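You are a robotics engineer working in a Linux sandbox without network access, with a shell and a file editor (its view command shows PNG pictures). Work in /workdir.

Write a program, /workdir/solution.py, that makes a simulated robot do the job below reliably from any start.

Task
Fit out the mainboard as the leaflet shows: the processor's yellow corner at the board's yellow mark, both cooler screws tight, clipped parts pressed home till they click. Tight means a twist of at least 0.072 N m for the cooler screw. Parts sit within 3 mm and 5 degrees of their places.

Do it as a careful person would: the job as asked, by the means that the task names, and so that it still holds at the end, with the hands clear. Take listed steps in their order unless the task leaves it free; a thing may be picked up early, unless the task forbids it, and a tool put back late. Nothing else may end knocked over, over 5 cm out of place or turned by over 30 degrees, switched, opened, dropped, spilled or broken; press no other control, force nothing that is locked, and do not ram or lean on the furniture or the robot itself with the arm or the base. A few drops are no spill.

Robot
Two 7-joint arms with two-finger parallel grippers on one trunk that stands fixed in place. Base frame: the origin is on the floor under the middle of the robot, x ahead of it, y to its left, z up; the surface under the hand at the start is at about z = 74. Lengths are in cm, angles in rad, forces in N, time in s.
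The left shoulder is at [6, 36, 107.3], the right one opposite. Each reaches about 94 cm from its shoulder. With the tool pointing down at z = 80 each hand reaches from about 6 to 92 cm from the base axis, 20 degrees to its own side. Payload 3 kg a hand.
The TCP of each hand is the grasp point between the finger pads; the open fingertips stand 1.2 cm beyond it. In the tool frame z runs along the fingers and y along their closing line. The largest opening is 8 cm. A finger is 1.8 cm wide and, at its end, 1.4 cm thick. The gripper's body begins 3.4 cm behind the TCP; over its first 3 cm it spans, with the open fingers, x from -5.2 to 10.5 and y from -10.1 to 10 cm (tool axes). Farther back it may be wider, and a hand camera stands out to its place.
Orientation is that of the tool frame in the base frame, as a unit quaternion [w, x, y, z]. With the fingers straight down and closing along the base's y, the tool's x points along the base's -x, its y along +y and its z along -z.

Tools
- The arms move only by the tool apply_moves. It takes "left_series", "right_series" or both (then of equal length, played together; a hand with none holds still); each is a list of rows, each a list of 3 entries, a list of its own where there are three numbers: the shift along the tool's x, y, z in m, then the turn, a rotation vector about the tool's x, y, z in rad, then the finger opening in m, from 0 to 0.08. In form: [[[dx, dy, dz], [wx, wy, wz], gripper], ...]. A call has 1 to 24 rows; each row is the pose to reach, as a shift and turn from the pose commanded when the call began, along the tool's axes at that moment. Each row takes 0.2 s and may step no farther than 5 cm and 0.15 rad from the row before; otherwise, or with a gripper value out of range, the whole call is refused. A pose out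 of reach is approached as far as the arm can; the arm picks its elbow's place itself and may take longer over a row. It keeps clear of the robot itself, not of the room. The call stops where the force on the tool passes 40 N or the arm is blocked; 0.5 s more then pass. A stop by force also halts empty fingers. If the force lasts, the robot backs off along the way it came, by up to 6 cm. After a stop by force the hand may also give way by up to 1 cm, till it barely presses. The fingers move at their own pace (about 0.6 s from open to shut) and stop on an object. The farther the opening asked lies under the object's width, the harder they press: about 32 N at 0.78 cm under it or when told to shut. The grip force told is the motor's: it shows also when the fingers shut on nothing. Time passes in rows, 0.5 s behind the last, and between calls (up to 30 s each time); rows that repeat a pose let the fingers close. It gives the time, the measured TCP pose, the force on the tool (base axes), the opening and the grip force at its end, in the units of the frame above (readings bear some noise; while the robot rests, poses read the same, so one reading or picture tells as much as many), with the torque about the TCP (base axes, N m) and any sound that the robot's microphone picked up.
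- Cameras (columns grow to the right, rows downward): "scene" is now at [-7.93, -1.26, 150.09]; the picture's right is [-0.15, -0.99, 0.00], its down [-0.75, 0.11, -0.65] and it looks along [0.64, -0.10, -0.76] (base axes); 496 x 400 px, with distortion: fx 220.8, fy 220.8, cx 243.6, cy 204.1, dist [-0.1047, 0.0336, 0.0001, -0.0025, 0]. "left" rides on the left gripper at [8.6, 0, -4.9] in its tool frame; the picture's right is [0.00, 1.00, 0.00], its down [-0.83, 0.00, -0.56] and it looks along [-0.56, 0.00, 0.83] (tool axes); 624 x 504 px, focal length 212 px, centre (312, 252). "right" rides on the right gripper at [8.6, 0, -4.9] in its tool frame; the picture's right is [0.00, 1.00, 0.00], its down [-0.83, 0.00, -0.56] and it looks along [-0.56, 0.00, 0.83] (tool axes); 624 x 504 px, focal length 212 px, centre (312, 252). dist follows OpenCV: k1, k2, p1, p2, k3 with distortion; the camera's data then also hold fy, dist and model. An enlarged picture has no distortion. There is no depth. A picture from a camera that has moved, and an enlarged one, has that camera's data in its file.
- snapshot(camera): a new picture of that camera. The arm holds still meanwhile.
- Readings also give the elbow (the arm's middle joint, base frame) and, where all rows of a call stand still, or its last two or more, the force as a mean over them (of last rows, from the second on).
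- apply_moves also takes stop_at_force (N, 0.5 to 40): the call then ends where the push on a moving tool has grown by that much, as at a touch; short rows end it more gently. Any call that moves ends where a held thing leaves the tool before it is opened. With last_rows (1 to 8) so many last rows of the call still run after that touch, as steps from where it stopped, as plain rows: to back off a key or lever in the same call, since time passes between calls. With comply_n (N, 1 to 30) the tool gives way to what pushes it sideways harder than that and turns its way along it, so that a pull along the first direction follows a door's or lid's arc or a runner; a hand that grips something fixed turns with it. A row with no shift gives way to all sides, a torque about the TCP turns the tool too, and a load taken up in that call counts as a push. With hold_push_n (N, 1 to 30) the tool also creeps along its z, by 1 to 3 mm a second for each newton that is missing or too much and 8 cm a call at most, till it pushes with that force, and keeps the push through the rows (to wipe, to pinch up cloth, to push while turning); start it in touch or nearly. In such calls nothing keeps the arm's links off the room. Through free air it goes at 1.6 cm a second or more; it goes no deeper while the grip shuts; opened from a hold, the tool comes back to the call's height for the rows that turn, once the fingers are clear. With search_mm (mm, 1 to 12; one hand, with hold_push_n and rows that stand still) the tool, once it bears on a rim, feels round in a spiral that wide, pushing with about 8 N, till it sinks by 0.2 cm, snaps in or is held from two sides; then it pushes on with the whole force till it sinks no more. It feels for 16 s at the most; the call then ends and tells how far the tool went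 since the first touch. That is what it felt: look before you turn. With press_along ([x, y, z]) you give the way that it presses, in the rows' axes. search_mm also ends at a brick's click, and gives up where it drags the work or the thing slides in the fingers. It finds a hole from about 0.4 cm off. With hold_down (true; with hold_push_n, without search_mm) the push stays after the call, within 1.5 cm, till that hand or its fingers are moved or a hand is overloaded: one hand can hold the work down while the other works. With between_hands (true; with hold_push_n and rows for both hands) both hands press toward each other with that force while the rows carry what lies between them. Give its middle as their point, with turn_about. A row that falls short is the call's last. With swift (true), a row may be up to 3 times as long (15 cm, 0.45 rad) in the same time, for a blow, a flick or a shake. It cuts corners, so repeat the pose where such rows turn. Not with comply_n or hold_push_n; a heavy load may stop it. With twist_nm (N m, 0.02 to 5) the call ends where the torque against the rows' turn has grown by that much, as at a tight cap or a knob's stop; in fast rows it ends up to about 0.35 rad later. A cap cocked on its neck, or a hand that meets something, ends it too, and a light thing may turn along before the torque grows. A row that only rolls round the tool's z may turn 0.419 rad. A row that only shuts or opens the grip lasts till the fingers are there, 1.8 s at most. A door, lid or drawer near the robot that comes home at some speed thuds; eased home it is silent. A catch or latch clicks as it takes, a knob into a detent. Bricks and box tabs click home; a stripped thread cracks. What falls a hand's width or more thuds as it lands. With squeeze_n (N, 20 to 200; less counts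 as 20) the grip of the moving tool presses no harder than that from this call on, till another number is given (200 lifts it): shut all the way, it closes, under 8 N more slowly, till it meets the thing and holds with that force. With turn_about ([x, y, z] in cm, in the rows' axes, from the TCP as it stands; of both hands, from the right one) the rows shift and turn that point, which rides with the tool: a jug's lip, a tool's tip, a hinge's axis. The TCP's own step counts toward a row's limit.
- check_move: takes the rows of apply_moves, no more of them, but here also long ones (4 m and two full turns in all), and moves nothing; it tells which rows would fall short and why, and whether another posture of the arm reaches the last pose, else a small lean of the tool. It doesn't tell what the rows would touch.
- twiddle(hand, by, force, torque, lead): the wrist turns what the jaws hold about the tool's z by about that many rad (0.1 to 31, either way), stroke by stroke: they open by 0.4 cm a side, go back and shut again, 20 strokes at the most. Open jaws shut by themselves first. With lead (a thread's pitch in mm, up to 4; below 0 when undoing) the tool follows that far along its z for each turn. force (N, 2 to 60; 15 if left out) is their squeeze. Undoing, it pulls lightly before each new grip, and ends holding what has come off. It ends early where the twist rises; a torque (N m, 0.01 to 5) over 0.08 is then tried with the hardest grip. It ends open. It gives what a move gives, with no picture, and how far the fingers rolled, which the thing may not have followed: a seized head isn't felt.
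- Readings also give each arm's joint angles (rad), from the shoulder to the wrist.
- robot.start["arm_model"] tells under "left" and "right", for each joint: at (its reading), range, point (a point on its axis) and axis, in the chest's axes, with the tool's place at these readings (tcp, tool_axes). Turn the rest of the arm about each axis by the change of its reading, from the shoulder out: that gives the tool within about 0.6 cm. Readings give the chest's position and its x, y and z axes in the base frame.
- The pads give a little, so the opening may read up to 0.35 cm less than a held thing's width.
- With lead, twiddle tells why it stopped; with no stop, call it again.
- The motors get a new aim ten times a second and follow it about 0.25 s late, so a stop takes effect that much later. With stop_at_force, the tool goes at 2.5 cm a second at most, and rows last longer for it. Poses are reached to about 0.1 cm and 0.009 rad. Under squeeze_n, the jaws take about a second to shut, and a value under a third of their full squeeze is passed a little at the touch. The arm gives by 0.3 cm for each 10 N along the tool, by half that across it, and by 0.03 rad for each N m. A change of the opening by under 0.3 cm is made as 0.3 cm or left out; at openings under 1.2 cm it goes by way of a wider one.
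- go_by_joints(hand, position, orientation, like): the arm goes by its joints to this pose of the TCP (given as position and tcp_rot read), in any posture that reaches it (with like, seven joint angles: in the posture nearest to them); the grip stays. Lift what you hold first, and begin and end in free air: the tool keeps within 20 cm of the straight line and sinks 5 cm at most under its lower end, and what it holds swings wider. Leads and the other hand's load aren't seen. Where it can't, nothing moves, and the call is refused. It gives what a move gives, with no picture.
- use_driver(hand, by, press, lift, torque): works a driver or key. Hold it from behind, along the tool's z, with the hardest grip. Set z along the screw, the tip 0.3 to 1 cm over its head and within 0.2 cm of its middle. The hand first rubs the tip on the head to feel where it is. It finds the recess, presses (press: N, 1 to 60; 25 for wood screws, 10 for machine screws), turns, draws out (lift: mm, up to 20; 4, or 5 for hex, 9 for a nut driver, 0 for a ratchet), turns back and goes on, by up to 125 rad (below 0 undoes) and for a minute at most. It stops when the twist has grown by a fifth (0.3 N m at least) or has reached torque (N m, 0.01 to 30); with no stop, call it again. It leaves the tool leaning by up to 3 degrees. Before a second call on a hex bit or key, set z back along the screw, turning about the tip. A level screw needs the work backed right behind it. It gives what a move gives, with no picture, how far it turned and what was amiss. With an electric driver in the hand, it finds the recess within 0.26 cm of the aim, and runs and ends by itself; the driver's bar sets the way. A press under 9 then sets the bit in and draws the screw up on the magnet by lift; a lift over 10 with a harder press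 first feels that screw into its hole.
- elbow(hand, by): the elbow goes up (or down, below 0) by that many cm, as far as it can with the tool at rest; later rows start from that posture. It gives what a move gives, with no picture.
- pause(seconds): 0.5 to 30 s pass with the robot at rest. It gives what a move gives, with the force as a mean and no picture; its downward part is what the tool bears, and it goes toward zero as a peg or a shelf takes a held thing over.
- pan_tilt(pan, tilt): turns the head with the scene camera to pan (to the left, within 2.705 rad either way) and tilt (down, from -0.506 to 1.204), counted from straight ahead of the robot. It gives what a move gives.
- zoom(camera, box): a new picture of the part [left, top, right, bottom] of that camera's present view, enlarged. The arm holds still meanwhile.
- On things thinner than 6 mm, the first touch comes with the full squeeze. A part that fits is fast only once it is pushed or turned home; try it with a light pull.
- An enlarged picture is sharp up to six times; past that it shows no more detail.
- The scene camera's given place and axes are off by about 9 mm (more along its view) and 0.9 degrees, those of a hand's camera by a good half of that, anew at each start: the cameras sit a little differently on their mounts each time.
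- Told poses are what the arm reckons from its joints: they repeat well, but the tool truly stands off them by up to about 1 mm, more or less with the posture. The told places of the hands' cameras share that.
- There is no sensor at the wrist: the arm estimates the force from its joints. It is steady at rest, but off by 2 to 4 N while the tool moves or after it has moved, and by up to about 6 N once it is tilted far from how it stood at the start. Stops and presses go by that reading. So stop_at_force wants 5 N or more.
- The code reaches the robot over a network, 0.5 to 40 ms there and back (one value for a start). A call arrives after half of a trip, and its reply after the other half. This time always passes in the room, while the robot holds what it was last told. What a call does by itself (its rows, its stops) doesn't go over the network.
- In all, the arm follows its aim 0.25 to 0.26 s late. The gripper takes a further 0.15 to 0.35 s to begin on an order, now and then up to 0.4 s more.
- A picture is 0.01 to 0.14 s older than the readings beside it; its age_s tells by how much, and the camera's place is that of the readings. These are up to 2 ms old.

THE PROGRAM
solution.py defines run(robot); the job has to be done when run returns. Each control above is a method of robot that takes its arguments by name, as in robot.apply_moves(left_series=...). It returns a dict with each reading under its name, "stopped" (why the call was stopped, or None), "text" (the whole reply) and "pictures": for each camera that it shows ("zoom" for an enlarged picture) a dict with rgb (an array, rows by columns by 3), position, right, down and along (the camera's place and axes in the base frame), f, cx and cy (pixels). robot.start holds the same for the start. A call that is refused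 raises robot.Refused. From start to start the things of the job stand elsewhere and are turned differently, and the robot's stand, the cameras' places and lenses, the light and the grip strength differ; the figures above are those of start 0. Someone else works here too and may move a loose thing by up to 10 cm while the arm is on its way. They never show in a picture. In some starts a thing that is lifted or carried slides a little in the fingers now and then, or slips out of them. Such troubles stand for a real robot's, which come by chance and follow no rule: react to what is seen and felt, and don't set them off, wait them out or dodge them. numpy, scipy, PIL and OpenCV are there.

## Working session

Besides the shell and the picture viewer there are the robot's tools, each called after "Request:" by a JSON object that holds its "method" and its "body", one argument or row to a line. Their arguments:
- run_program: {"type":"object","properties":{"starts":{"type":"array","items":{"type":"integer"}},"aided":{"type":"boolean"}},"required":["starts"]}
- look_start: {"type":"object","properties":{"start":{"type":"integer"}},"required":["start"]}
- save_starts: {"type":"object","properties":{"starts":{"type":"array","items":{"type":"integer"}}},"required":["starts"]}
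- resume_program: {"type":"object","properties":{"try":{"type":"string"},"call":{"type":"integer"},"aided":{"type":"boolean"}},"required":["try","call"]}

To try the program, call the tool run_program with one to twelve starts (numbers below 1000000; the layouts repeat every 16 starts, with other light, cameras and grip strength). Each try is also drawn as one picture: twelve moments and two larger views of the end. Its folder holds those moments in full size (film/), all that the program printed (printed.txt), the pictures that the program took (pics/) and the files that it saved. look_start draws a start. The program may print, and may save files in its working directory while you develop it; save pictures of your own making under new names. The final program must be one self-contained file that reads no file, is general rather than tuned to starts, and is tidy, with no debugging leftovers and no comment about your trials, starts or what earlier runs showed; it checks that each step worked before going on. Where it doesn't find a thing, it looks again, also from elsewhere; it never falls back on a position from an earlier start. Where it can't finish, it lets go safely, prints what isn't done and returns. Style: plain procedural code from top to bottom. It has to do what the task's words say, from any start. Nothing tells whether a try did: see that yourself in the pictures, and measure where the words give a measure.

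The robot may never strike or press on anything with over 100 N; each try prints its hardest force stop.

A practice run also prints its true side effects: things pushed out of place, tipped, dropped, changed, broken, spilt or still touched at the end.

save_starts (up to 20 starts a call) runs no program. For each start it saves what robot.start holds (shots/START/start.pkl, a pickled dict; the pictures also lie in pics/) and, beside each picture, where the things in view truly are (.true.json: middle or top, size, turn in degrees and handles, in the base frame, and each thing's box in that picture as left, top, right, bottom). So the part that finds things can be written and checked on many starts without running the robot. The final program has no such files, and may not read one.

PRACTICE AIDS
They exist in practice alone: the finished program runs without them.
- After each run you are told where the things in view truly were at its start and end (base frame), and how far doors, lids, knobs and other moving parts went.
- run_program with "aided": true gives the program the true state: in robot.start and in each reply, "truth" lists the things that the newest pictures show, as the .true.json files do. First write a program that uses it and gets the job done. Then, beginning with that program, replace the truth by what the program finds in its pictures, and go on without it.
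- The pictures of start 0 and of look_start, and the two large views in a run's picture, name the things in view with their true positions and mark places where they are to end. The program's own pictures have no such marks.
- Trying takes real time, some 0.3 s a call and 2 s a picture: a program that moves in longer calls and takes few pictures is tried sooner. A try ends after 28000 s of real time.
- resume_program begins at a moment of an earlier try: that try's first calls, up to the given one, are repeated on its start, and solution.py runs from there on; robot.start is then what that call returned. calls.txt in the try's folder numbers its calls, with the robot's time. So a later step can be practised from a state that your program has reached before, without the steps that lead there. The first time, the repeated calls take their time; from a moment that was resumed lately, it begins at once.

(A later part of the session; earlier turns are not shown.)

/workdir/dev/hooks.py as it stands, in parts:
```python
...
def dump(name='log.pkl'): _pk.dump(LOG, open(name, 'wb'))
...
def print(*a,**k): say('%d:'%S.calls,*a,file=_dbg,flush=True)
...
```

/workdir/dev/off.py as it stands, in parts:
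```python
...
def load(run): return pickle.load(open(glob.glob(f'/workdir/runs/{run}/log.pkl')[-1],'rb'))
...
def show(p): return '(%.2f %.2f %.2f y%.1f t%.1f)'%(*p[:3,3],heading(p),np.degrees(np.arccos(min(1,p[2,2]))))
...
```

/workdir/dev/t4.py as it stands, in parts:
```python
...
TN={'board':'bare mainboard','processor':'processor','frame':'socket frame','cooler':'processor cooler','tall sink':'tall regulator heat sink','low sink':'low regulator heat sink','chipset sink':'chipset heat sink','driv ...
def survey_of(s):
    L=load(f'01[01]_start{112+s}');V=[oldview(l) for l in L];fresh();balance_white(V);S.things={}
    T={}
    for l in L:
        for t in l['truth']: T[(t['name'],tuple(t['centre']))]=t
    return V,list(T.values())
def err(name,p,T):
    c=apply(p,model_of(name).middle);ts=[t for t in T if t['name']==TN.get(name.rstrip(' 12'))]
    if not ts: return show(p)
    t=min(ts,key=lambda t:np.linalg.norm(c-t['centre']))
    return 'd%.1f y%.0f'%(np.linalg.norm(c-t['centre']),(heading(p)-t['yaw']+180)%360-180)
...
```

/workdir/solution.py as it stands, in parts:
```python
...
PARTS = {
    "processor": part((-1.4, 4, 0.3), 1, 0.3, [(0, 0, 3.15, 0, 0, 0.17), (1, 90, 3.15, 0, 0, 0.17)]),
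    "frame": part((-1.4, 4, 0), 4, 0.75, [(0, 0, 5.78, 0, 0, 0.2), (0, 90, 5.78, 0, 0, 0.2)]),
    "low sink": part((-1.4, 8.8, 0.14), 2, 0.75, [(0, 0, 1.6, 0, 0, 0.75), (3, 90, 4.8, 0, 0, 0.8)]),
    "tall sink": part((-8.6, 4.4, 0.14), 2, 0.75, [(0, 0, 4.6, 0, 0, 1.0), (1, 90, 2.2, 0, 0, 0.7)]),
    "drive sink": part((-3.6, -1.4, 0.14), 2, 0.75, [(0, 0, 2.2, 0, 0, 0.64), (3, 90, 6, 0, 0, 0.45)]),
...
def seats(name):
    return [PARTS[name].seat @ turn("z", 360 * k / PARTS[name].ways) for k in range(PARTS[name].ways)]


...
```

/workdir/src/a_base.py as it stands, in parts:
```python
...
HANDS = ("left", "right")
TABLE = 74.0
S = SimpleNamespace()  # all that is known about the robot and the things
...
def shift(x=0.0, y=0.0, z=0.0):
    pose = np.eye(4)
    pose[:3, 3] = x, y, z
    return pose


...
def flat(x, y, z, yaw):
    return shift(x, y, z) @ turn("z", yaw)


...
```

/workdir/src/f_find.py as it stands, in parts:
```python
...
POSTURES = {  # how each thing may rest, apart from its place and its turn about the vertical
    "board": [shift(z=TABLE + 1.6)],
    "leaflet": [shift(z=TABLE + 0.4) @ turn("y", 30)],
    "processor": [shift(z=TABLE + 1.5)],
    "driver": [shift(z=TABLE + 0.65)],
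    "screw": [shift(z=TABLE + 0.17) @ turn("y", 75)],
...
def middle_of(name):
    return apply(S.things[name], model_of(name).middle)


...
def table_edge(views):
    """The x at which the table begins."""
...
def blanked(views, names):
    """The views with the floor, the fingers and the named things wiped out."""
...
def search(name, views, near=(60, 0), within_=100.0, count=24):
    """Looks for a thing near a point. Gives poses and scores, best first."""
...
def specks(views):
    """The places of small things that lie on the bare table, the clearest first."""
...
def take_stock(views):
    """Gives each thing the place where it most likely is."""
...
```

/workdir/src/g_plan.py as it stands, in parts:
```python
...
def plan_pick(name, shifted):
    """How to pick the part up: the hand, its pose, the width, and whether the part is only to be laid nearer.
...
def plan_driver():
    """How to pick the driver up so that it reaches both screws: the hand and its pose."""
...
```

```bash
cd /workdir && cat dev/hooks.py dev/off.py dev/build.py dev/t4.py dev/t5.py dev/v.py; echo ------; cat dev/e5.py dev/e7.py dev/e8.py; ls runs; ls runs/029_start5 | head -50
```

```text
# ---- dev hooks
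import pickle as _pk, time as _tm, os as _os, glob as _gl
np.set_printoptions(precision=3, suppress=True, linewidth=170)
LOG = []
S.calls = 0
def dump(name='log.pkl'): _pk.dump(LOG, open(name, 'wb'))
def truth(name, r=None):
    T = (r or S.robot.start)['truth']; T = T['things'] if isinstance(T, dict) else T
    return [t for t in T if t['name'].startswith(name)]
def show(p): return '(%.2f %.2f %.2f y%.1f t%.1f)'%(*p[:3,3],heading(p),np.degrees(np.arccos(max(-1,min(1,p[2,2])))))
def six(p): return '[%.2f %.2f %.2f | %.1f %.1f %.1f]'%(*p[:3,3],*np.degrees(rotation_vector(p)))
def _plain(v): return SimpleNamespace(**{**vars(v),'maps':[]})
def keep(tag,v,**kw):
    LOG.append(dict(tag=tag,view=_plain(v),mount=dict(S.mount),balance=dict(S.balance),things=dict(S.things),held=dict(S.held),call=S.calls,table_edge=getattr(S,'table_edge',30),**kw));return v
def brief(r):
    return '|'.join(l for l in r['text'].split('\n') if not any(k in l for k in ('_tcp_rot','joint angles','elbow:','chest','head pan')) and not l.startswith(getattr(S,'skip','zzz')))
def _key(r): return '%.2f_%.2f_%.2f'%(r['time_s'],r['left_position'][0],r['right_position'][0])
def checkpoint(tag):
    d={k:v for k,v in vars(S).items() if k not in ('robot','models','reading')}
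    if 'survey' in d: d['survey']=[_plain(v) for v in d['survey']]
    _pk.dump((tag,S.reading['time_s'],S.reading['left_position'],S.reading['right_position'],d),open('state_%s_%d.pkl'%(tag.replace(' ','_'),S.calls),'wb'));print('CHECKPOINT',tag,S.calls,S.reading['time_s'])
def restore(robot,path):
    tag,t,l,r,d=_pk.load(open(_gl.glob('/workdir/runs/'+path)[0],'rb'))
    vars(S).update(d);S.robot=robot;S.reading=robot.start;S.models={}
    print('RESTORED',tag,t,robot.start['time_s'],l,robot.start['left_position'])
say=print
_dbg=open('debug.txt','w')
def print(*a,**k): say('%d:'%S.calls,*a,file=_dbg,flush=True)
def brief(r):
    h=[getattr(S,'hand','left')]
    return ' '.join('%s f%s tq%s w%.2f g%.0f'%(x[0],r[x+'_force'],r[x+'_wrist_torque'],r[x+'_grip_width'],r[x+'_gripper_force']) for x in h).replace(', ',',')+' | '+'|'.join(l.replace('the force on the tool changed by as much as was asked; the commanded pose now lies on the row\'s line, as far along as the tool got','FORCE') for l in r['text'].split('\n') if not l.startswith(('left_','right_','chest','head pan','time_s','left joints','right joints')))
def side(hand,t,dist=24,leans=(55,40,25),yaws=(-60,-90,-30,-120,0,-150)):
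    sg=side_of(hand)
    P=np.array([view_pose(hand,t,d,y*sg,l,a) for l in leans for d in (dist,dist*1.3) for a in (10,25,40) for y in yaws])
    an,room=postures(hand,P);ok=(room>.1)&(gaps(P,carried(hand),all_but(hand))>3)&(arm_gaps(hand,an)>1)
    for p in P[ok][:6]:
        try: travel(hand,p,alone=False);return True
        except Trouble as e: print(e)
import sys,pickle,glob,time
sys.path.insert(0,'/workdir/dev')
from build import source
exec(compile(source(),'SRC','exec'))
np.set_printoptions(precision=3,suppress=True,linewidth=170)
def load(run): return pickle.load(open(glob.glob(f'/workdir/runs/{run}/log.pkl')[-1],'rb'))
def mont(ims,cols,out='/tmp/a.png',sc=1,gam=0.75,labels=None):
    h=max(i.shape[0] for i in ims);w=max(i.shape[1] for i in ims)
    rows=(len(ims)+cols-1)//cols
    M=np.zeros((rows*h,cols*w,3),np.uint8)
    for i,im in enumerate(ims):
        im=(255*(np.clip(im,0,255)/255.)**gam).astype(np.uint8).copy()
        if im.ndim==2: im=np.dstack([im]*3)
        if labels: cv2.putText(im,str(labels[i]),(4,24),0,0.55/sc,(255,255,0),2)
        M[(i//cols)*h:(i//cols)*h+im.shape[0],(i%cols)*w:(i%cols)*w+im.shape[1]]=im
    if sc!=1: M=cv2.resize(M,None,fx=sc,fy=sc,interpolation=cv2.INTER_AREA)
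    cv2.imwrite(out,M[...,::-1])
def oldview(l):
    T=l.get('tool')
    if T is None: T=shift(*l['pose'][0]);T[:3,:3]=l['pose'][1]
    q=Rotation.from_matrix(T[:3,:3]).as_quat();h=l['hand']
    S.reading={h+'_tcp_rot':[q[3],*q[:3]],h+'_position':T[:3,3],h+'_grip_width':l.get('g',8)}
    v=as_view(h,l['cam']);v.tag=l['tag'];v.truth=l.get('truth');return v
def fresh():
    CAM=shift(8.6,0,-4.9);CAM[:3,:3]=np.array([[0,1,0],[-0.8264,0,-0.563],[-0.563,0,0.8264]]).T;S.mount={h:CAM.copy() for h in HANDS};S.balance={h:np.ones(3,np.float32) for h in HANDS};S.random=np.random.default_rng(0)
S.models={};fresh()
def draw(v,items,im=None,col=(255,0,255),r=1):
    im=v.rgb.copy() if im is None else im
    for n,p in items:
        m=model_of(n);e=visible_edges(m,apply(inverse(p),camera(v)[:3,3]),m.cores)
        for u in project(v,apply(p,m.edge[e])):
            if abs(u).max()<2000: cv2.circle(im,(int(u[0]*4-2),int(u[1]*4-2)),int(r*3),col,-1,shift=2)
    return im
def show(p): return '(%.2f %.2f %.2f y%.1f t%.1f)'%(*p[:3,3],heading(p),np.degrees(np.arccos(min(1,p[2,2]))))
def six(p): return '[%.2f %.2f %.2f | %.1f %.1f %.1f]'%(*p[:3,3],*np.degrees(rotation_vector(p)))
def state(path):
    d=pickle.load(open(glob.glob('/workdir/runs/'+path)[0],'rb'))[-1];vars(S).update(d)
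def ray(v,uv):
    c=camera(v);return c[:3,3],unit(c[:3,:3]@np.append((np.array(uv)-v.centre)/v.f,1))
def tri(*obs):
    A=0;b=0
    for v,uv in obs:
        o,d=ray(v,uv);M=np.eye(3)-np.outer(d,d);A=A+M;b=b+M@o
    p=np.linalg.solve(A,b);return p,[np.linalg.norm(np.cross(p-ray(v,uv)[0],ray(v,uv)[1])).round(3) for v,uv in obs]
import sys,glob
def source():
    s=''.join(open(f).read() for f in sorted(glob.glob('/workdir/src/*.py')))
    return s.replace('@DOTS@',open('/workdir/dev/dots.txt').read())
if __name__=='__main__':
    s=source()
    for a in sys.argv[1:]: s+=open(f'/workdir/dev/{a}.py').read()
    open('/workdir/solution.py','w').write(s)
    compile(s,'solution.py','exec')
exec(open('/workdir/dev/off.py').read())
TN={'board':'bare mainboard','processor':'processor','frame':'socket frame','cooler':'processor cooler','tall sink':'tall regulator heat sink','low sink':'low regulator heat sink','chipset sink':'chipset heat sink','drive sink':'drive heat sink','screw':'cooler screw','fan':'cooler fan','memory':'memory stick','video card':'video card','network card':'network card','rest':'processor rest'}
def survey_of(s):
    L=load(f'01[01]_start{112+s}');V=[oldview(l) for l in L];fresh();balance_white(V);S.things={}
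    T={}
    for l in L:
        for t in l['truth']: T[(t['name'],tuple(t['centre']))]=t
    return V,list(T.values())
def err(name,p,T):
    c=apply(p,model_of(name).middle);ts=[t for t in T if t['name']==TN.get(name.rstrip(' 12'))]
    if not ts: return show(p)
    t=min(ts,key=lambda t:np.linalg.norm(c-t['centre']))
    return 'd%.1f y%.0f'%(np.linalg.norm(c-t['centre']),(heading(p)-t['yaw']+180)%360-180)
if __name__=='__main__':
  for s in map(int,sys.argv[2:]):
    V,T=survey_of(s)
    for name in sys.argv[1].split(','):
        t=time.time();P,sc=search(name,V)
        print(s,name,'%.1fs'%(time.time()-t),' | '.join('%.2f %s'%(c,err(name,p,T)) for p,c in zip(P[:3],sc)))
exec(open('/workdir/dev/t4.py').read().split("if __name__")[0])
for s in map(int,sys.argv[1:]):
    V,T=survey_of(s);out=[];t=time.time();S.table_edge=table_edge(V);out.append('edge %.1f'%S.table_edge)
    for name in "board,stand,memory 1,memory 2,leaflet,video card,block,rest,frame,low sink,tall sink,drive sink,chipset sink,fan,cooler,screw 1,screw 2".split(','):
        W=blanked(V,[n for n in S.things if n!='holder' or name!='video card'])
        P,sc=search(name,W,*((middle_of('holder'),25) if name=='video card' else ()))
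        S.things[name]=P[0]
        if name=='stand': S.things['driver']=P[0]@IN_STAND
        if name=='memory 2':
            poses = np.array([S.things[stick] @ inverse(IN_HOLDER[place]) for stick in ("memory 1", "memory 2") for place in ("memory 1", "memory 2")])
            a,b=climb("holder", V, poses, [0.3, 0.15]);S.things['holder']=a[0];out.append('holder %s %s'%(b[:3],show(a[0])));S.things['network card']=a[0]@IN_HOLDER['network card'];out.append('net '+err('network card',S.things['network card'],T))
        far=[c for p,c in zip(P,sc) if np.linalg.norm(apply(p,model_of(name).middle)-apply(P[0],model_of(name).middle))>3]
        e=err(name,P[0],T)
        if name in ('leaflet','screw 1','screw 2','video card','cooler','block') or (e[0]=='d' and float(e[1:].split()[0])>1.3): out.append('%s %.2f/%.2f %s'%(name,sc[0],far[0] if far else 0,e))
    print(s,'%.0fs'%(time.time()-t),'; '.join(out))
    pickle.dump(S.things,open(f'/tmp/things{s}.pkl','wb'))
exec(open('/workdir/dev/off.py').read())
# usage: v.py run [tags|call range] [cols] [scale]
L=load(sys.argv[1]+'*');sel=sys.argv[2] if len(sys.argv)>2 else ''
if sel and sel[0].isdigit():
    R=[tuple(map(int,(r.split('-')*2)[:2])) for r in sel.split(',')];L=[l for l in L if any(a<=l['call']<=b for a,b in R)]
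elif sel: L=[l for l in L if l['tag'] in sel.split(',')]
ims=[]
for l in L:
    S.mount=l['mount'];v=l['view']
    it=[(l.get('name',l['tag']),l['pose'])] if l.get('pose') is not None else []
    it+=l.get('more',[])
    ims.append(draw(v,it,r=1) if len(sys.argv)<6 else v.rgb)
cols=int(sys.argv[3]) if len(sys.argv)>3 else 4
mont(ims,cols,sc=float(sys.argv[4]) if len(sys.argv)>4 else .6,labels=['%d %s'%(l['call'],l['tag']) for l in L])
------
def one(name):
    p=plan(name,S.things[name],[S.things['board']@s for s in seats(name)]);inspect(p[1] if len(p)>1 else 'right',name)
    cost,hand,grasp,span,k=plan(name,S.things[name],[S.things['board']@s for s in seats(name)])
    print('plan',name,cost,hand,six(grasp@DOWN),span,k);S.hand=hand
    park(other_hand(hand))
    pick(hand,name,grasp,span)
    seat=seats(name)[k];h=PARTS[name].entry+.3
    board=align(hand,seat,h)
    rel=lambda: six(inverse(board @ seat) @ tool(hand) @ S.held[hand][1])
    r=move(hand,raised(board@seat@inverse(S.held[hand][1]),-.3),.15,stop_at_force=6);print('lower',rel(),brief(r))
    for f in (6,12,18,24,30):
        r=stay(hand,5,hold_push_n=f);print('push',f,rel(),brief(r))
        if 'heard' in r['text']: break
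    S.things[name]=board@seat
    r=set_fingers(hand,span+.4);print('open',rel(),brief(r));S.held[hand]=None
    move(hand,raised(tool(hand),4),1)
    v=photograph(hand,middle_of(name),max(6,model_of(name).radius));m=match_dots(v,board,.3);b=m[0] if m else board
    p,sh=refine(name,[v],b@seat,b@seat,np.array([.05,.05,.2,.03,.03,.01]),b@seat,obstacles(name));keep('after',v,pose=p,name=name);print('after',six(inverse(b@seat)@p),sh)
    checkpoint(name)
def run(robot):
    try:
        restore(robot,'019_start5/state_tall*')
        for name in list(PARTS)[4:7]: one(name)
    finally: dump()
def run(robot):
    try:
        restore(robot,'027_start5/state_driven*');S.hand=h='right'
        p=S.things['driver'];g=inverse(S.held[h][1])
        travel(h,raised(p@g,8));settle(h,raised(p@g,6.9));keep('tip',photograph(h,apply(p,[0,0,6.3]),2),pose=tool(h)@S.held[h][1],name='driver')
        r=move(h,raised(p@g,-.2),.5,stop_at_force=7);print(six(inverse(p)@tool(h)@S.held[h][1]),brief(r))
        set_fingers(h,6);S.held[h]=None;move(h,raised(tool(h),6));keep('driver',photograph(h,apply(p,[0,0,15]),8),pose=p);checkpoint('back')
        for name in ('fan','memory 1','memory 2','network card'): one(name)
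    finally: dump()
def sgrasp(lam,x0,z0): return shift(z=1.17)@DOWN@turn('y',-lam)@shift(-x0,0,-z0)
def best(h,poses,opening,others):
    c=strain(h,np.array(poses),np.full(len(poses),opening),others);print('strain',c.round(1));return int(c.argmin())
def screw(h,name,starts,g,hole):
    S.hand=h
    k=best(h,[s@g for s in starts],1.6,obstacles(name));S.things[name]=p=starts[k]
    set_fingers(h,1.7);travel(h,raised(p@g,1.5))
    v=photograph(h,middle_of(name),1.2);q,m=fit(name,[v],p,.1,LEVEL*[1,1,1,1,1,p[2,2]<.9]);keep(name,v,pose=q);print('hover',six(inverse(p)@q),m)
    settle(h,raised(q@g,1.1));r=move(h,q@g,.3,stop_at_force=7);print('down',six(inverse(q@g)@tool(h)),brief(r));settle(h,q@g)
    keep(name,photograph(h,middle_of(name),1.5),pose=q)
    r=set_fingers(h,0);print('shut',brief(r));S.held[h]=name,inverse(tool(h))@q
    move(h,raised(tool(h),3),1)
    in_hand(h,photograph(h,held_middle(h),1.2),[.05,.05,.05,.02,.05,.02]);checkpoint(name+' held')
    put(h,name,hole)
def put(h,name,hole):
    S.hand=h;g=inverse(S.held[h][1])
    goals=[hole@turn('z',a) for a in range(0,360,15)]
    k=best(h,[S.things['board']@raised(s,-.15)@g for s in goals],1.3,obstacles(name));seat=goals[k]
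    board=align(h,seat,.25);rel=lambda: six(inverse(board @ seat) @ tool(h) @ S.held[h][1])
    def look(): keep('hole',photograph(h,held_middle(h) if S.held[h] else apply(board,seat[:3,3]),1.5),pose=tool(h)@S.held[h][1] if S.held[h] else board@seat,name=name)
    look();checkpoint(name+' over')
    r=move(h,raised(board@seat@inverse(S.held[h][1]),-.7),.1,stop_at_force=5);print('lower',rel(),brief(r));look()
    r=set_fingers(h,1.5);print('open',rel(),brief(r));S.held[h]=None;look();S.things[name]=raised(board@seat,-.4)
    move(h,raised(tool(h),2),1);look();checkpoint(name+' in')
def run(robot):
    try:
        restore(robot,'025_start5/state_screw_1_held*');h='left';put(h,'screw 1',shift(3.3,4,1.32))
        t=np.array([56.3,16.2,74.4]);v=go_and_look(h,t,11,2.5);P,sc=search('screw',[v],t,2);print(sc[:4],show(P[0]))
        p,m=fit('screw',[v],P[0],.08);keep('screw',v,pose=p);print(show(p),m);S.things['screw 2']=p;checkpoint('found')
        screw(h,'screw 2',[p,p@turn('z',180)],sgrasp(31,-.58,.98),shift(-6.1,4,1.32))
    finally: dump()
002_start1
003_start0
004_start0
005_start0
007_start0
008_start0
008_start1
009_start10
009_start5
010_start112
010_start113
010_start114
010_start115
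010_start116
010_start117
010_start118
010_start119
011_start120
011_start121
011_start122
011_start123
011_start124
011_start125
011_start126
011_start127
012_start5
013_start0
013_start5
014_start5
015_start5
016_start5
017_start5
018_start5
019_start5
020_start5
021_start5
022_start5
023_start5
024_start5
025_start5
026_start5
027_start5
028_start5
029_start5
calls.txt
debug.txt
film
film.png
log.pkl
pics
printed.txt
solution.py
state_back_531.pkl
state_fan_569.pkl
state_memory_1_617.pkl
state_memory_2_662.pkl
state_network_card_709.pkl
```

```bash
cd /workdir && cat runs/029_start5/debug.txt | cut -c1-260 | head -120; cat runs/029_start5/printed.txt | head -50; sed -n '1,60p' runs/029_start5/calls.txt | cut -c1-200 | tail -8
```

```text
515: RESTORED driven 698.0 698.0 [47.97, 51.99, 105.99] [47.99, 52.01, 105.99]
527: [0.07 0.09 0.04 | 0.1 -0.2 0.0] r f[-0.4,-4.1,1.2] tq[-0.18,-0.2,0.05] w4.17 g36 | 
531: CHECKPOINT back 531 722.0
533: unwind left [ 0.73 -0.54 -1.    2.38 -0.5   1.13  0.03] [-0.36 -0.28  0.    2.41 -0.    1.01 -0.36] [-0.35 -0.28 -0.02  2.41 -0.    1.01 -0.36] [-0.01 0.00 -0.02 | -0.0 -0.2 -0.3]
536: inspect fan (56.79 30.13 74.00 y-36.2 t0.0) (56.74 30.23 74.02 y-36.8 t0.0) 1.0
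536: plan fan 1.322058517789914 left [0.00 0.00 1.45 | 0.0 -0.0 0.0] 6 2
540: hover fan [-0.01 0.01 0.00 | 0.0 -0.0 -0.0] 1.0
545: down [0.04 0.02 0.03 | -0.1 0.2 -0.0] None
546: shut l f[1.6,2.2,-0.5] tq[-0.03,0.18,0.13] w5.93 g37 | 
547: lift l f[0.8,1.8,-1.9] tq[-0.12,0.09,-0.07] w5.93 g37 | 
549: in hand fan [-0.02 0.02 0.01 | -0.0 0.1 -0.0] 1.0
551: unwind left [-0.13  0.42  0.56  2.22 -0.39  0.6  -1.13] [ 0.45  0.35  0.    2.23 -0.    0.56 -1.4 ] [ 0.07  0.38  0.37  2.22 -0.25  0.58 -1.23] [-0.01 -0.02 -0.04 | -0.0 0.0 -0.2]
554: in hand fan [0.00 -0.00 -0.00 | 0.0 -0.0 -0.0] 0.98
555: dots ('[-0.01 0.03 -0.04 | 0.1 -0.0 -0.0]', 26)
555: off [0.01 0.01 1.57 | 0.3 -0.0 0.1]
561: now [-0.02 -0.01 0.87 | -0.1 0.1 -0.3]
562: lower [-0.02 0.03 0.13 | -0.1 0.1 -0.3] l f[0.7,2.0,-0.5] tq[-0.11,-0.02,0.13] w5.93 g37 | stopped in row 7 (left hand): FORCE
563: push 6 [-0.02 0.01 0.12 | 0.0 0.2 -0.4] l f[0.6,1.9,4.8] tq[-0.13,-0.05,0.1] w5.93 g37 | 
564: push 12 [-0.06 0.04 0.10 | 0.0 0.2 -0.3] l f[-1.4,4.5,13.2] tq[-0.22,-0.08,0.13] w5.93 g37 | 
565: push 18 [-0.06 0.03 0.01 | 0.0 0.2 -0.1] l f[-2.7,6.3,17.4] tq[-0.12,0.04,0.17] w5.93 g37 | heard: snap
566: open [-0.06 0.03 0.00 | 0.0 0.2 -0.1] l f[0.4,2.6,-0.4] tq[-0.19,-0.1,0.1] w6.44 g0 | 
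569: after [-0.04 0.02 -0.01 | 0.0 -0.0 -0.2] 0.9917355371900827
569: CHECKPOINT fan 569 770.2
570: unwind left [ 0.19  0.68  0.57  1.85 -0.52  0.76 -2.03] [ 0.72  0.59  0.    1.87 -0.01  0.68 -2.35] [ 0.56  0.6   0.17  1.87 -0.16  0.69 -2.26] [0.02 0.06 -0.01 | -0.0 0.1 -0.0]
576: inspect memory 1 (47.81 -34.64 74.60 y165.2 t0.0) (47.83 -34.64 74.60 y165.6 t0.0) 0.76
576: plan memory 1 1.3222282244578092 right [0.00 0.00 3.10 | 0.0 -0.0 90.0] 0.62 0
581: hover memory 1 [0.00 -0.05 -0.00 | -0.0 0.0 -0.2] 0.74
590: down [0.01 -0.01 0.01 | -0.1 -0.1 -0.1] None
591: shut r f[-0.4,0.3,2.2] tq[-0.24,-0.12,-0.02] w0.62 g37 | 
592: lift r f[-0.1,-0.9,0.5] tq[-0.17,-0.05,0.05] w0.62 g37 | 
594: in hand memory 1 [-0.00 0.01 -0.04 | -0.5 0.6 0.0] 0.73
599: in hand memory 1 [0.01 -0.01 -0.03 | -0.0 0.2 -0.1] 0.71
600: dots ('[-0.04 0.02 0.02 | 0.1 0.1 0.0]', 37)
600: off [-0.00 -0.06 1.49 | -0.3 0.0 0.0]
608: now [0.00 0.01 0.87 | 0.2 -0.1 0.0]
609: lower [-0.01 -0.06 0.22 | 0.2 -0.1 0.0] r f[0.4,-2.0,0.6] tq[0.1,-0.17,0.08] w0.62 g37 | stopped in row 7 (right hand): FORCE
610: push 6 [0.00 -0.05 0.21 | 0.1 -0.1 0.0] r f[-1.7,-5.3,5.6] tq[0.1,-0.12,0.1] w0.62 g37 | 
611: push 12 [0.02 -0.05 0.20 | 0.1 -0.1 0.0] r f[-4.2,-6.9,12.0] tq[0.1,-0.05,0.1] w0.62 g37 | 
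612: push 18 [0.04 -0.05 0.18 | 0.1 -0.2 0.0] r f[-4.6,-8.2,17.8] tq[0.12,-0.04,0.08] w0.62 g38 | 
613: push 24 [0.02 -0.04 0.08 | 0.0 -0.3 0.0] r f[-8.2,-9.1,22.6] tq[0.07,-0.12,0.1] w0.62 g37 | heard: snap
614: open [0.00 -0.05 0.07 | -0.0 -0.2 0.0] r f[-0.8,-2.8,1.0] tq[0.23,-0.25,0.09] w1.01 g0 | 
617: after [0.03 -0.01 0.04 | 0.1 -0.5 -0.1] 0.875
617: CHECKPOINT memory 1 617 831.1
618: unwind right [-0.02  0.69  0.52  1.88 -0.49  0.69 -0.85] [ 0.48  0.61  0.    1.9   0.02  0.62 -1.18] [ 0.06  0.66  0.43  1.88 -0.4   0.67 -0.91] [-0.01 -0.00 0.01 | -0.3 0.0 0.0]
622: inspect memory 2 (52.06 -35.77 74.60 y165.2 t0.0) (52.06 -35.74 74.59 y165.4 t0.0) 0.82
622: plan memory 2 1.5343899344184504 right [0.00 0.00 3.10 | 0.0 -0.0 90.0] 0.62 0
627: hover memory 2 [-0.03 -0.01 -0.00 | 0.0 0.0 -0.2] 0.75
636: down [0.01 0.01 -0.04 | -0.1 -0.1 -0.2] None
637: shut r f[0.1,0.3,1.0] tq[-0.11,-0.07,0.11] w0.62 g37 | 
638: lift r f[-0.9,0.4,0.0] tq[-0.33,-0.15,0.07] w0.62 g37 | 
640: in hand memory 2 [0.02 0.02 -0.04 | -0.2 0.4 -0.0] 0.7
645: in hand memory 2 [0.02 -0.02 -0.04 | 0.5 0.3 0.0] 0.73
646: dots ('[-0.03 0.02 -0.01 | 0.1 -0.0 0.0]', 16)
646: off [0.05 -0.04 1.58 | -0.2 -0.2 -0.2]
654: now [-0.04 0.05 0.91 | -0.2 0.2 0.2]
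655: lower [0.01 -0.05 0.25 | -0.2 0.3 0.2] r f[-1.2,-1.1,1.3] tq[-0.11,-0.2,-0.06] w0.62 g37 | stopped in row 7 (right hand): FORCE
656: push 6 [0.03 -0.05 0.24 | -0.2 0.3 0.2] r f[-2.9,-3.7,5.3] tq[-0.15,-0.15,-0.04] w0.62 g37 | 
657: push 12 [0.06 -0.05 0.23 | -0.4 0.3 0.2] r f[-4.9,-5.0,11.3] tq[-0.18,-0.07,-0.09] w0.62 g38 | 
658: push 18 [0.02 -0.07 0.11 | -0.4 -0.0 0.2] r f[-8.0,-7.7,17.8] tq[-0.35,-0.26,-0.09] w0.62 g37 | heard: snap
659: open [0.01 -0.06 0.11 | -0.4 -0.0 0.2] r f[-1.9,-0.8,0.1] tq[-0.17,-0.24,-0.07] w1.01 g0 | 
662: after [0.03 -0.01 0.03 | -0.5 -0.3 -0.1] 0.8360128617363344
662: CHECKPOINT memory 2 662 884.3
663: unwind right [ 0.03  0.73  0.47  1.78 -0.44  0.74 -0.91] [ 0.46  0.66  0.    1.8   0.02  0.69 -1.2 ] [ 0.11  0.7   0.39  1.78 -0.36  0.72 -0.96] [-0.01 -0.02 -0.02 | 0.2 -0.2 -0.0]
667: inspect network card (58.58 -37.08 74.60 y-104.8 t0.0) (58.51 -37.00 74.59 y-104.6 t0.0) 0.73
667: plan network card 0.902145332593356 right [0.30 -0.30 4.40 | 0.0 -0.0 180.0] 0.76 0
671: hover network card [-0.03 -0.01 -0.02 | -0.0 -0.0 0.4] 0.73
680: down [-0.02 0.07 -0.03 | 0.1 0.2 0.2] None
683: shut r f[-0.9,0.1,1.6] tq[-0.24,-0.17,0.07] w0.74 g37 | 
684: lift r f[-2.1,-0.2,-1.0] tq[-0.07,-0.16,-0.01] w0.82 g37 | 
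686: in hand network card [-0.01 0.03 -0.03 | 0.2 -0.1 0.2] 0.88
688: unwind right [-0.33  0.26  0.46  2.44 -0.24  0.48 -1.93] [ 0.15  0.23  0.    2.44  0.    0.47 -2.11] [ 0.13  0.23  0.02  2.44 -0.01  0.47 -2.1 ] [0.02 -0.02 -0.04 | 0.1 0.1 -0.2]
691: in hand network card [0.00 -0.00 0.01 | -0.0 -0.1 0.1] 0.8
692: dots ('[-0.05 -0.00 0.00 | -0.0 -0.0 0.1]', 43)
692: off [0.02 -0.04 1.45 | 0.1 0.1 -0.3]
700: now [-0.01 -0.04 0.95 | 0.1 0.1 0.1]
701: lower [-0.03 0.03 0.16 | 0.1 0.2 0.1] r f[-0.3,-1.0,0.1] tq[-0.31,0.0,-0.01] w0.82 g37 | stopped in row 9 (right hand): FORCE
702: push 6 [-0.02 0.04 0.15 | 0.1 0.2 0.1] r f[-1.4,-1.9,5.1] tq[-0.37,0.08,0.0] w0.82 g37 | 
703: push 12 [-0.02 0.06 0.14 | 0.1 0.2 0.1] r f[-3.6,-3.0,10.9] tq[-0.37,0.14,-0.02] w0.82 g37 | 
704: push 18 [-0.00 0.05 0.13 | 0.1 0.1 0.1] r f[-5.8,-3.9,18.5] tq[-0.36,0.17,-0.02] w0.82 g38 | 
705: push 24 [-0.04 0.02 0.01 | 0.1 -0.0 0.1] r f[-8.2,-3.3,22.4] tq[-0.35,-0.03,-0.04] w0.82 g37 | heard: snap
706: open [-0.04 0.02 0.01 | 0.1 -0.0 0.0] r f[-0.9,-0.1,-0.9] tq[-0.37,-0.17,-0.04] w1.21 g0 | 
709: after [-0.00 -0.00 -0.02 | 0.0 -0.2 0.1] 0.8523676880222841
709: CHECKPOINT network card 709 937.8
53 100.6 s apply_moves
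54 101.7 s apply_moves
55 106.6 s apply_moves
56 107.7 s pause
57 107.7 s zoom
58 108.6 s apply_moves
59 109.6 s pause
60 110.3 s apply_moves
```

View /workdir/runs/029_start5/film.png

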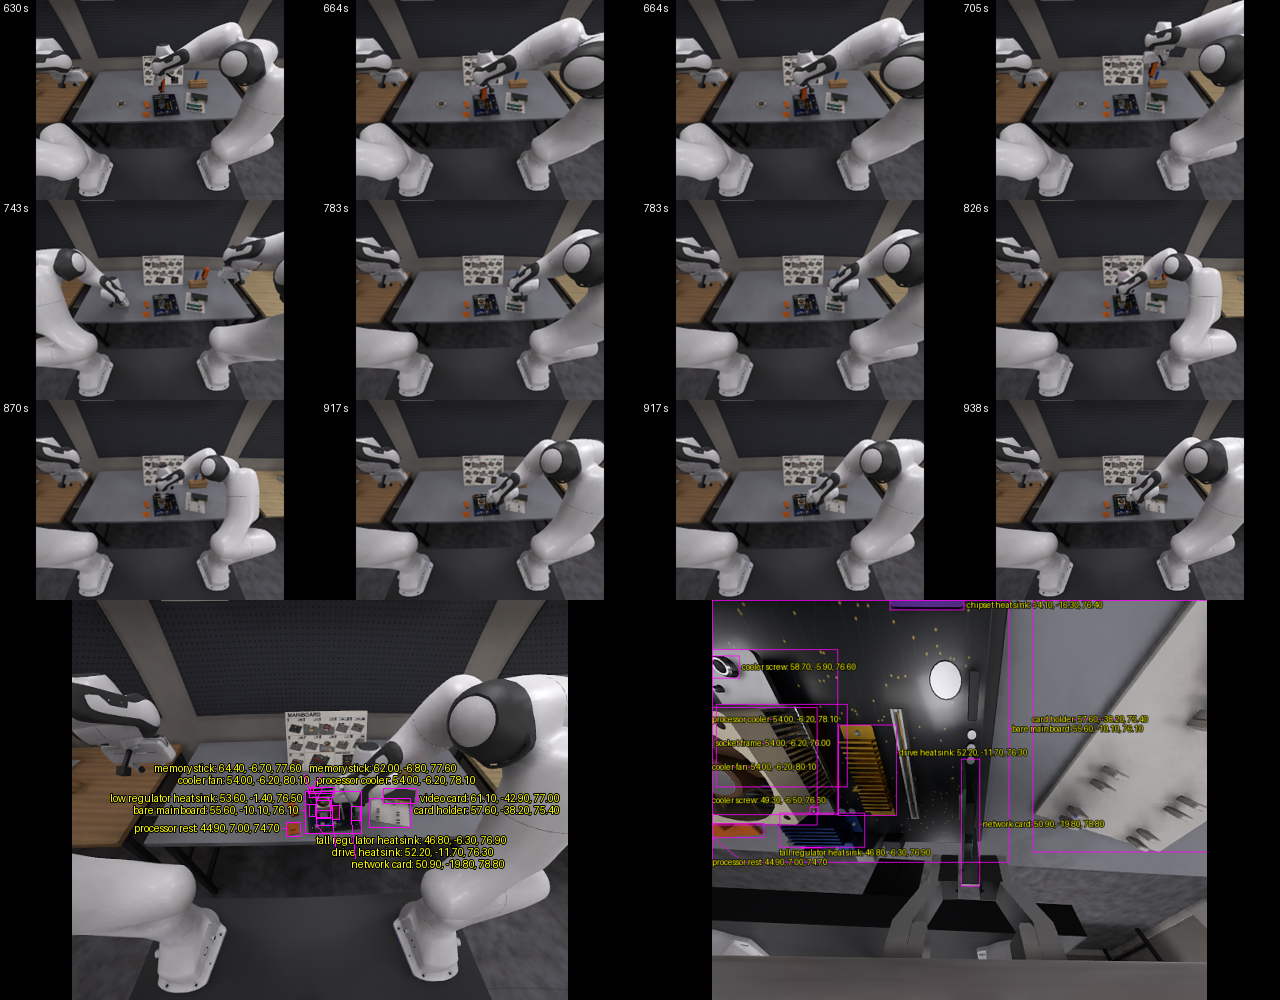

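```bash
cd /workdir && cat > dev/t7.py <<'EOF'
exec(open('/workdir/dev/t4.py').read().split("if __name__")[0])
def keep(*a,**k): pass
for s in map(int,sys.argv[1:]):
    V,T=survey_of(s);t=time.time();S.table_edge=table_edge(V);S.held=dict.fromkeys(HANDS)
    import builtins
    S.things["board"] = search("board", blanked(V, []))[0][0]
    _p=builtins.print;builtins.print=lambda *a,**k:None
    take_stock(V);builtins.print=_p
    sp=specks(V)
    scr=[t_ for t_ in T if t_['name']=='cooler screw']
    print(s,'%.0fs'%(time.time()-t),'edge',S.table_edge,' '.join('%s:%s'%(n[:5],err(n,p,T)) for n,p in S.things.items() if n in TN and float(err(n,p,T).split()[0][1:])>1.2))
    print('   screws',[(x['centre'],x['yaw'],x['size']) for x in scr],'specks',[(p[:2].round(1).tolist()) for p in sp[:5]])
    pickle.dump((S.things,S.table_edge,T),open(f'/tmp/things{s}.pkl','wb'))
EOF
(python3 dev/t7.py 0 1 2 3 4 5 6 7 > /tmp/o1.txt 2>&1 &  python3 dev/t7.py 8 9 10 11 12 13 14 15 > /tmp/o2.txt 2>&1; wait; cat /tmp/o1.txt /tmp/o2.txt)
```

```text
0 24s edge 37.75 
   screws [([58.1, 9.4, 74.4], 166.0, [0.9, 0.9, 1.4]), ([48.7, 1.4, 74.4], -116.0, [0.9, 0.9, 1.4])] specks [[58.5, 8.7], [49.0, 1.1], [77.7, 29.9], [59.4, 26.9], [66.1, -3.3]]
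1 18s edge 38.25 
   screws [([68.3, 25.1, 74.4], -43.0, [0.9, 0.9, 1.4]), ([68.9, 20.8, 74.4], -27.0, [0.9, 0.9, 1.4])] specks [[67.1, 31.3], [70.3, -20.6], [86.0, -38.9], [67.6, 29.1], [68.8, 24.9]]
2 17s edge 29.0 rest:(38.09 10.80 74.00 y-2.4 t0.0)
   screws [([38.3, 3.9, 74.4], -114.0, [0.9, 0.9, 1.4]), ([53.2, 15.2, 74.4], -102.0, [0.9, 0.9, 1.4])] specks [[28.4, 27.0], [28.5, -2.8], [52.9, 14.9], [38.1, 4.2], [28.4, 5.1]]
3 18s edge 32.75 rest:(42.24 8.88 74.00 y-8.9 t0.0)
   screws [([61.1, 11.5, 74.4], 6.0, [0.9, 0.9, 1.4]), ([44.4, 1.4, 74.4], -96.0, [0.9, 0.9, 1.4])] specks [[51.1, 16.4], [73.9, -17.0], [63.0, -28.2], [63.7, -25.7], [60.3, 12.5]]
4 19s edge 33.25 
   screws [([61.3, -2.7, 74.4], 108.0, [0.9, 0.9, 1.4]), ([64.5, 1.3, 74.4], 151.0, [0.9, 0.9, 1.4])] specks [[68.4, -12.2], [68.1, 14.8], [72.3, -14.6], [64.0, -22.1], [64.0, -26.2]]
5 18s edge 37.5 rest:(44.99 7.31 74.00 y-81.2 t0.0)
   screws [([53.9, 6.5, 75.5], -71.0, [0.9, 0.9, 1.4]), ([56.3, 16.2, 74.4], 82.0, [0.9, 0.9, 1.4])] specks [[56.0, -48.2], [56.2, 16.4], [78.2, -5.9], [72.7, -6.7], [48.5, -26.4]]
6 18s edge 29.0 rest:(48.07 18.93 74.00 y6.2 t0.0)
   screws [([65.9, 3.6, 74.4], 71.0, [0.9, 0.9, 1.4]), ([58.1, 15.4, 74.4], -132.0, [0.9, 0.9, 1.4])] specks [[28.4, 27.3], [64.5, 4.5], [57.2, 16.3], [67.9, 23.3], [28.3, 5.3]]
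7 19s edge 27.75 rest:(35.68 4.28 74.00 y176.3 t0.0)
   screws [([57.2, 11.3, 74.4], 92.0, [0.9, 0.9, 1.4]), ([49.6, 13.8, 74.4], -48.0, [0.9, 0.9, 1.4])] specks [[66.6, 14.8], [49.5, 13.2], [57.1, 10.8], [27.2, -29.4], [28.7, -17.1]]
8 22s edge 37.5 
   screws [([57.6, 24.0, 74.4], 167.0, [0.9, 0.9, 1.4]), ([50.8, 11.8, 74.4], 71.0, [0.9, 0.9, 1.4])] specks [[57.8, 24.0], [65.4, 23.5], [50.7, 11.6], [82.5, -19.4], [75.9, -23.5]]
9 19s edge 47.75 rest:d33.8 y21 fan:d50.9 y-135 coole:d31.3 y91 proce:d33.8 y21
   screws [([73.6, 14.8, 74.4], -155.0, [0.9, 0.9, 1.4]), ([79.6, 30.8, 74.4], 127.0, [0.9, 0.9, 1.4])] specks [[59.5, 25.3], [73.4, 15.4], [79.2, 31.0], [47.1, 30.9], [55.5, -9.4]]
10 16s edge 28.75 rest:(40.95 6.63 74.00 y-101.0 t0.0)
   screws [([52.4, 11.2, 74.4], 122.0, [0.9, 0.9, 1.4]), ([70.4, -0.4, 74.4], 39.0, [0.9, 0.9, 1.4])] specks [[63.7, 21.5], [63.7, 16.7], [28.0, 23.3], [28.0, 1.2], [52.6, 10.7]]
11 19s edge 50.25 rest:(57.81 15.99 74.00 y-56.8 t0.0)
   screws [([78.7, 15.4, 74.4], -128.0, [0.9, 0.9, 1.4]), ([64.6, 21.4, 74.4], 4.0, [0.9, 0.9, 1.4])] specks [[64.5, 21.8], [67.3, -15.5], [74.9, -15.4], [78.8, 16.0], [81.0, -15.8]]
12 19s edge 37.75 
   screws [([48.4, 0.4, 74.4], -54.0, [0.9, 0.9, 1.4]), ([78.9, -6.9, 74.4], 146.0, [0.9, 0.9, 1.4])] specks [[71.3, -26.3], [78.9, -6.8], [72.0, -14.8], [71.8, -18.3], [48.0, 1.0]]
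13 21s edge 44.0 
   screws [([58.2, 16.1, 74.4], 84.0, [0.9, 0.9, 1.4]), ([61.5, 17.7, 74.4], 105.0, [0.9, 0.9, 1.4])] specks [[58.9, 16.1], [62.2, 17.9], [88.8, -19.3], [89.1, -16.9], [89.7, -10.7]]
14 19s edge 43.75 
   screws [([56.6, 21.0, 74.4], -78.0, [0.9, 0.9, 1.4]), ([75.3, 18.0, 74.4], -37.0, [0.9, 0.9, 1.4])] specks [[57.2, 20.8], [67.6, -18.8], [75.7, 18.0], [71.3, -18.5], [72.9, -21.1]]
15 18s edge 42.5 rest:d30.6 y-95 low s:d48.5 y109 fan:d38.8 y73 proce:d30.6 y-95
   screws [([70.7, 13.9, 74.4], -138.0, [0.9, 0.9, 1.4]), ([71.5, -2.9, 74.4], 176.0, [0.9, 0.9, 1.4])] specks [[85.8, 18.2], [81.4, 23.4], [88.1, 18.7], [85.0, -28.4], [71.5, -3.3]]
```

```bash
cd /workdir && cat > dev/t8.py <<'EOF'
exec(open('/workdir/dev/t4.py').read().split("if __name__")[0])
def keep(*a,**k): pass
def world(s):
    things,S.table_edge,T=pickle.load(open(f'/tmp/things{s}.pkl','rb'));S.things=things;S.held=dict.fromkeys(HANDS);S.opening=dict.fromkeys(HANDS,8.)
    st=pickle.load(open(f'/workdir/shots/{s}/start.pkl','rb'))
    S.arms=st['arm_model'];S.chest=shift(*st['chest position']);S.chest[:3,:3]=np.transpose(st['chest axes']);S.reading=st
    for n in ('rest','fan','cooler','low sink','processor'):
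        ts=[t for t in T if t['name']==TN[n]]
        if n=='rest': ts=[t for t in T if t['name']=='processor']
        if ts and np.linalg.norm(np.array(ts[0]['centre'][:2])-middle_of(n)[:2])>2: S.things[n]=flat(*ts[0]['centre'][:2],TABLE+(1.5 if n=='processor' else 0),ts[0]['yaw'])
    for k,t in enumerate([t for t in T if t['name']=='cooler screw']):
        p=flat(*t['centre'][:2],0,t['yaw'])
        S.things['screw %d'%(k+1)]=p@shift(z=TABLE+.8) if t['centre'][2]>75 else p@shift(-.67)@POSTURES['screw'][0]
if __name__=='__main__':
  for s in map(int,sys.argv[1:]):
    world(s);print('=====',s,show(S.things['board']),'video',show(S.things['video card']))
    for name in PARTS:
        t=time.time()
        try: plan_pick(name,False)
        except Trouble as e: print('   TROUBLE',e)
        if time.time()-t>3: print('    slow %.1f'%(time.time()-t))
        S.things[name]=S.things['board']@PARTS[name].seats[0]
        if name=='screw 2':
            try: plan_driver()
            except Trouble as e: print('   TROUBLE',e)
EOF
(python3 dev/t8.py 0 1 2 3 4 5 6 7 > /tmp/o1.txt 2>&1 &  python3 dev/t8.py 8 9 10 11 12 13 14 15 > /tmp/o2.txt 2>&1; wait; cat /tmp/o1.txt /tmp/o2.txt > /tmp/o.txt; head -40 /tmp/o.txt | cut -c1-200)
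```

```text
===== 0 (58.82 -14.71 75.60 y172.4 t0.0) video (63.88 -48.21 76.30 y-22.2 t90.0)
plan processor 50 [1.3, 1.4, 1.6] ('right', '[0.00 0.00 1.37 | -0.0 -0.0 -180.0]', np.float64(3.15), False)
plan frame 47 [1.5, 1.5, 1.5] ('right', '[-0.00 0.00 1.40 | -0.0 -0.0 -180.0]', np.float64(5.78), False)
plan low sink 45 [1.2, 1.2, 1.5] ('right', '[0.00 0.00 1.95 | -0.0 -0.0 -0.0]', np.float64(1.6), False)
plan tall sink 37 [1.3, 1.6, 1.8] ('right', '[-0.03 0.00 2.36 | -18.8 0.0 -179.0]', np.float64(4.6), False)
plan drive sink 33 [1.8, 1.9, 2.0] ('left', '[0.00 0.00 1.84 | 0.0 -0.0 0.0]', np.float64(2.2), False)
plan chipset sink 49 [2.0, 2.3, 2.3] ('left', '[0.16 0.00 2.02 | 18.8 -0.0 -179.0]', np.float64(3.6), False)
plan cooler 14 [0.7, 1.3, 1.4] ('left', '[0.00 -0.00 2.50 | -0.0 -0.0 -180.0]', np.float64(5.8), False)
plan screw 1 26 [0.8, inf, inf] ('right', '[-1.13 -0.00 0.07 | 0.0 -75.0 0.0]', np.float64(0.45), False)
plan screw 2 21 [1.5, inf, inf] ('left', '[-1.13 -0.00 0.07 | -0.0 -75.0 0.0]', np.float64(0.45), False)
plan driver (np.float64(1.1326075061281846), 'right') [0.00 0.00 19.56 | 9.4 -9.4 89.6]
plan fan 24 [1.1, 1.1, 1.1] ('left', '[0.00 0.00 1.45 | 0.0 -0.0 0.0]', np.int64(6), False)
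plan memory 1 10 [1.4, 1.6, 1.6] ('right', '[-0.00 0.00 3.10 | 0.0 -0.0 -90.0]', np.float64(0.62), False)
plan memory 2 8 [1.9, 2.3, 2.3] ('right', '[-0.00 0.00 3.10 | 0.0 -0.0 -90.0]', np.float64(0.62), False)
plan network card 12 [0.6, 0.6, 1.1] ('right', '[0.30 -0.30 4.40 | -0.0 -0.0 -180.0]', np.float64(0.76), False)
plan video card 7 [-1.9, inf, inf] ('right', '[7.40 0.10 3.43 | -90.0 -0.0 0.0]', np.float64(5.79), False)
===== 1 (59.54 -0.50 75.60 y86.1 t0.0) video (75.39 -23.95 76.19 y-142.0 t70.0)
plan processor 46 [1.5, 1.5, 1.6] ('right', '[0.00 -0.00 1.37 | 0.0 -0.0 -90.0]', np.float64(3.15), False)
plan frame 22 [1.9, 1.9, 1.9] ('left', '[0.00 0.00 1.40 | 0.0 -0.0 -180.0]', np.float64(5.78), False)
plan low sink 35 [1.4, 1.7, 1.9] ('left', '[0.00 0.00 1.95 | -0.0 -0.0 -0.0]', np.float64(1.6), False)
plan tall sink 26 [1.0, 1.3, 1.9] ('left', '[0.00 0.00 2.20 | -0.0 -0.0 -0.0]', np.float64(4.6), False)
plan drive sink 44 [1.8, 1.8, 2.4] ('right', '[0.00 -0.00 1.84 | 0.0 -0.0 0.0]', np.float64(2.2), False)
plan chipset sink 31 [1.9, 1.9, 2.1] ('left', '[-0.16 0.00 2.02 | -0.0 12.0 0.0]', np.float64(3.6), False)
plan cooler 24 [0.8, 0.8, 1.2] ('left', '[0.00 -0.00 2.50 | 0.0 -0.0 -180.0]', np.float64(5.8), False)
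plan screw 1 12 [1.2, inf, inf] ('left', '[-1.13 0.00 0.07 | 0.0 -75.0 -0.0]', np.float64(0.45), False)
plan screw 2 14 [1.6, inf, inf] ('left', '[-1.13 0.00 0.07 | -0.0 -75.0 0.0]', np.float64(0.45), False)
plan driver (np.float64(0.5434246221866943), 'right') [0.00 0.00 19.40 | 0.0 -0.0 90.0]
plan fan 15 [1.1, 1.2, 1.6] ('left', '[0.00 0.00 1.45 | 0.0 -0.0 90.0]', np.int64(6), False)
plan memory 1 13 [0.7, 1.2, 1.2] ('left', '[0.00 0.00 3.10 | 0.0 -0.0 90.0]', np.float64(0.62), False)
plan memory 2 10 [1.4, 1.6, 1.7] ('left', '[0.00 0.00 3.10 | 0.0 -0.0 90.0]', np.float64(0.62), False)
plan network card 18 [0.8, 1.1, 1.4] ('right', '[0.30 -0.30 4.40 | -0.0 -0.0 -0.0]', np.float64(0.76), False)
plan video card 1 [5.4, inf] ('right', '[7.40 0.37 3.44 | -84.2 37.5 -37.5]', np.float64(5.79), False)
===== 2 (51.61 -10.20 75.60 y-89.7 t0.0) video (60.95 -24.31 76.30 y-11.9 t90.0)
plan processor 51 [1.3, 1.6, 1.7] ('right', '[-0.00 0.00 1.37 | -0.0 -0.0 -180.0]', np.float64(3.15), False)
plan frame 41 [1.8, 1.8, 1.8] ('left', '[0.00 -0.00 1.40 | 0.0 -0.0 -90.0]', np.float64(5.78), False)
plan low sink 10 [4.6, 4.6, 4.6] ('left', '[0.00 0.00 2.00 | 0.0 -0.0 90.0]', np.float64(4.8), False)
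plan tall sink 41 [0.9, 0.9, 1.2] ('right', '[0.00 -0.00 2.20 | -0.0 -0.0 -180.0]', np.float64(4.6), False)
plan drive sink 35 [2.5, 2.5, 2.7] ('left', '[0.27 0.00 2.00 | 18.8 -0.0 -179.0]', np.float64(2.2), False)
plan chipset sink 18 [2.0, 2.1, 2.1] ('left', '[0.16 0.00 2.02 | 18.8 -0.0 -179.0]', np.float64(3.6), False)
plan cooler 43 [0.8, 0.8, 1.2] ('right', '[0.00 0.00 2.50 | -0.0 -0.0 -180.0]', np.float64(5.8), False)
```

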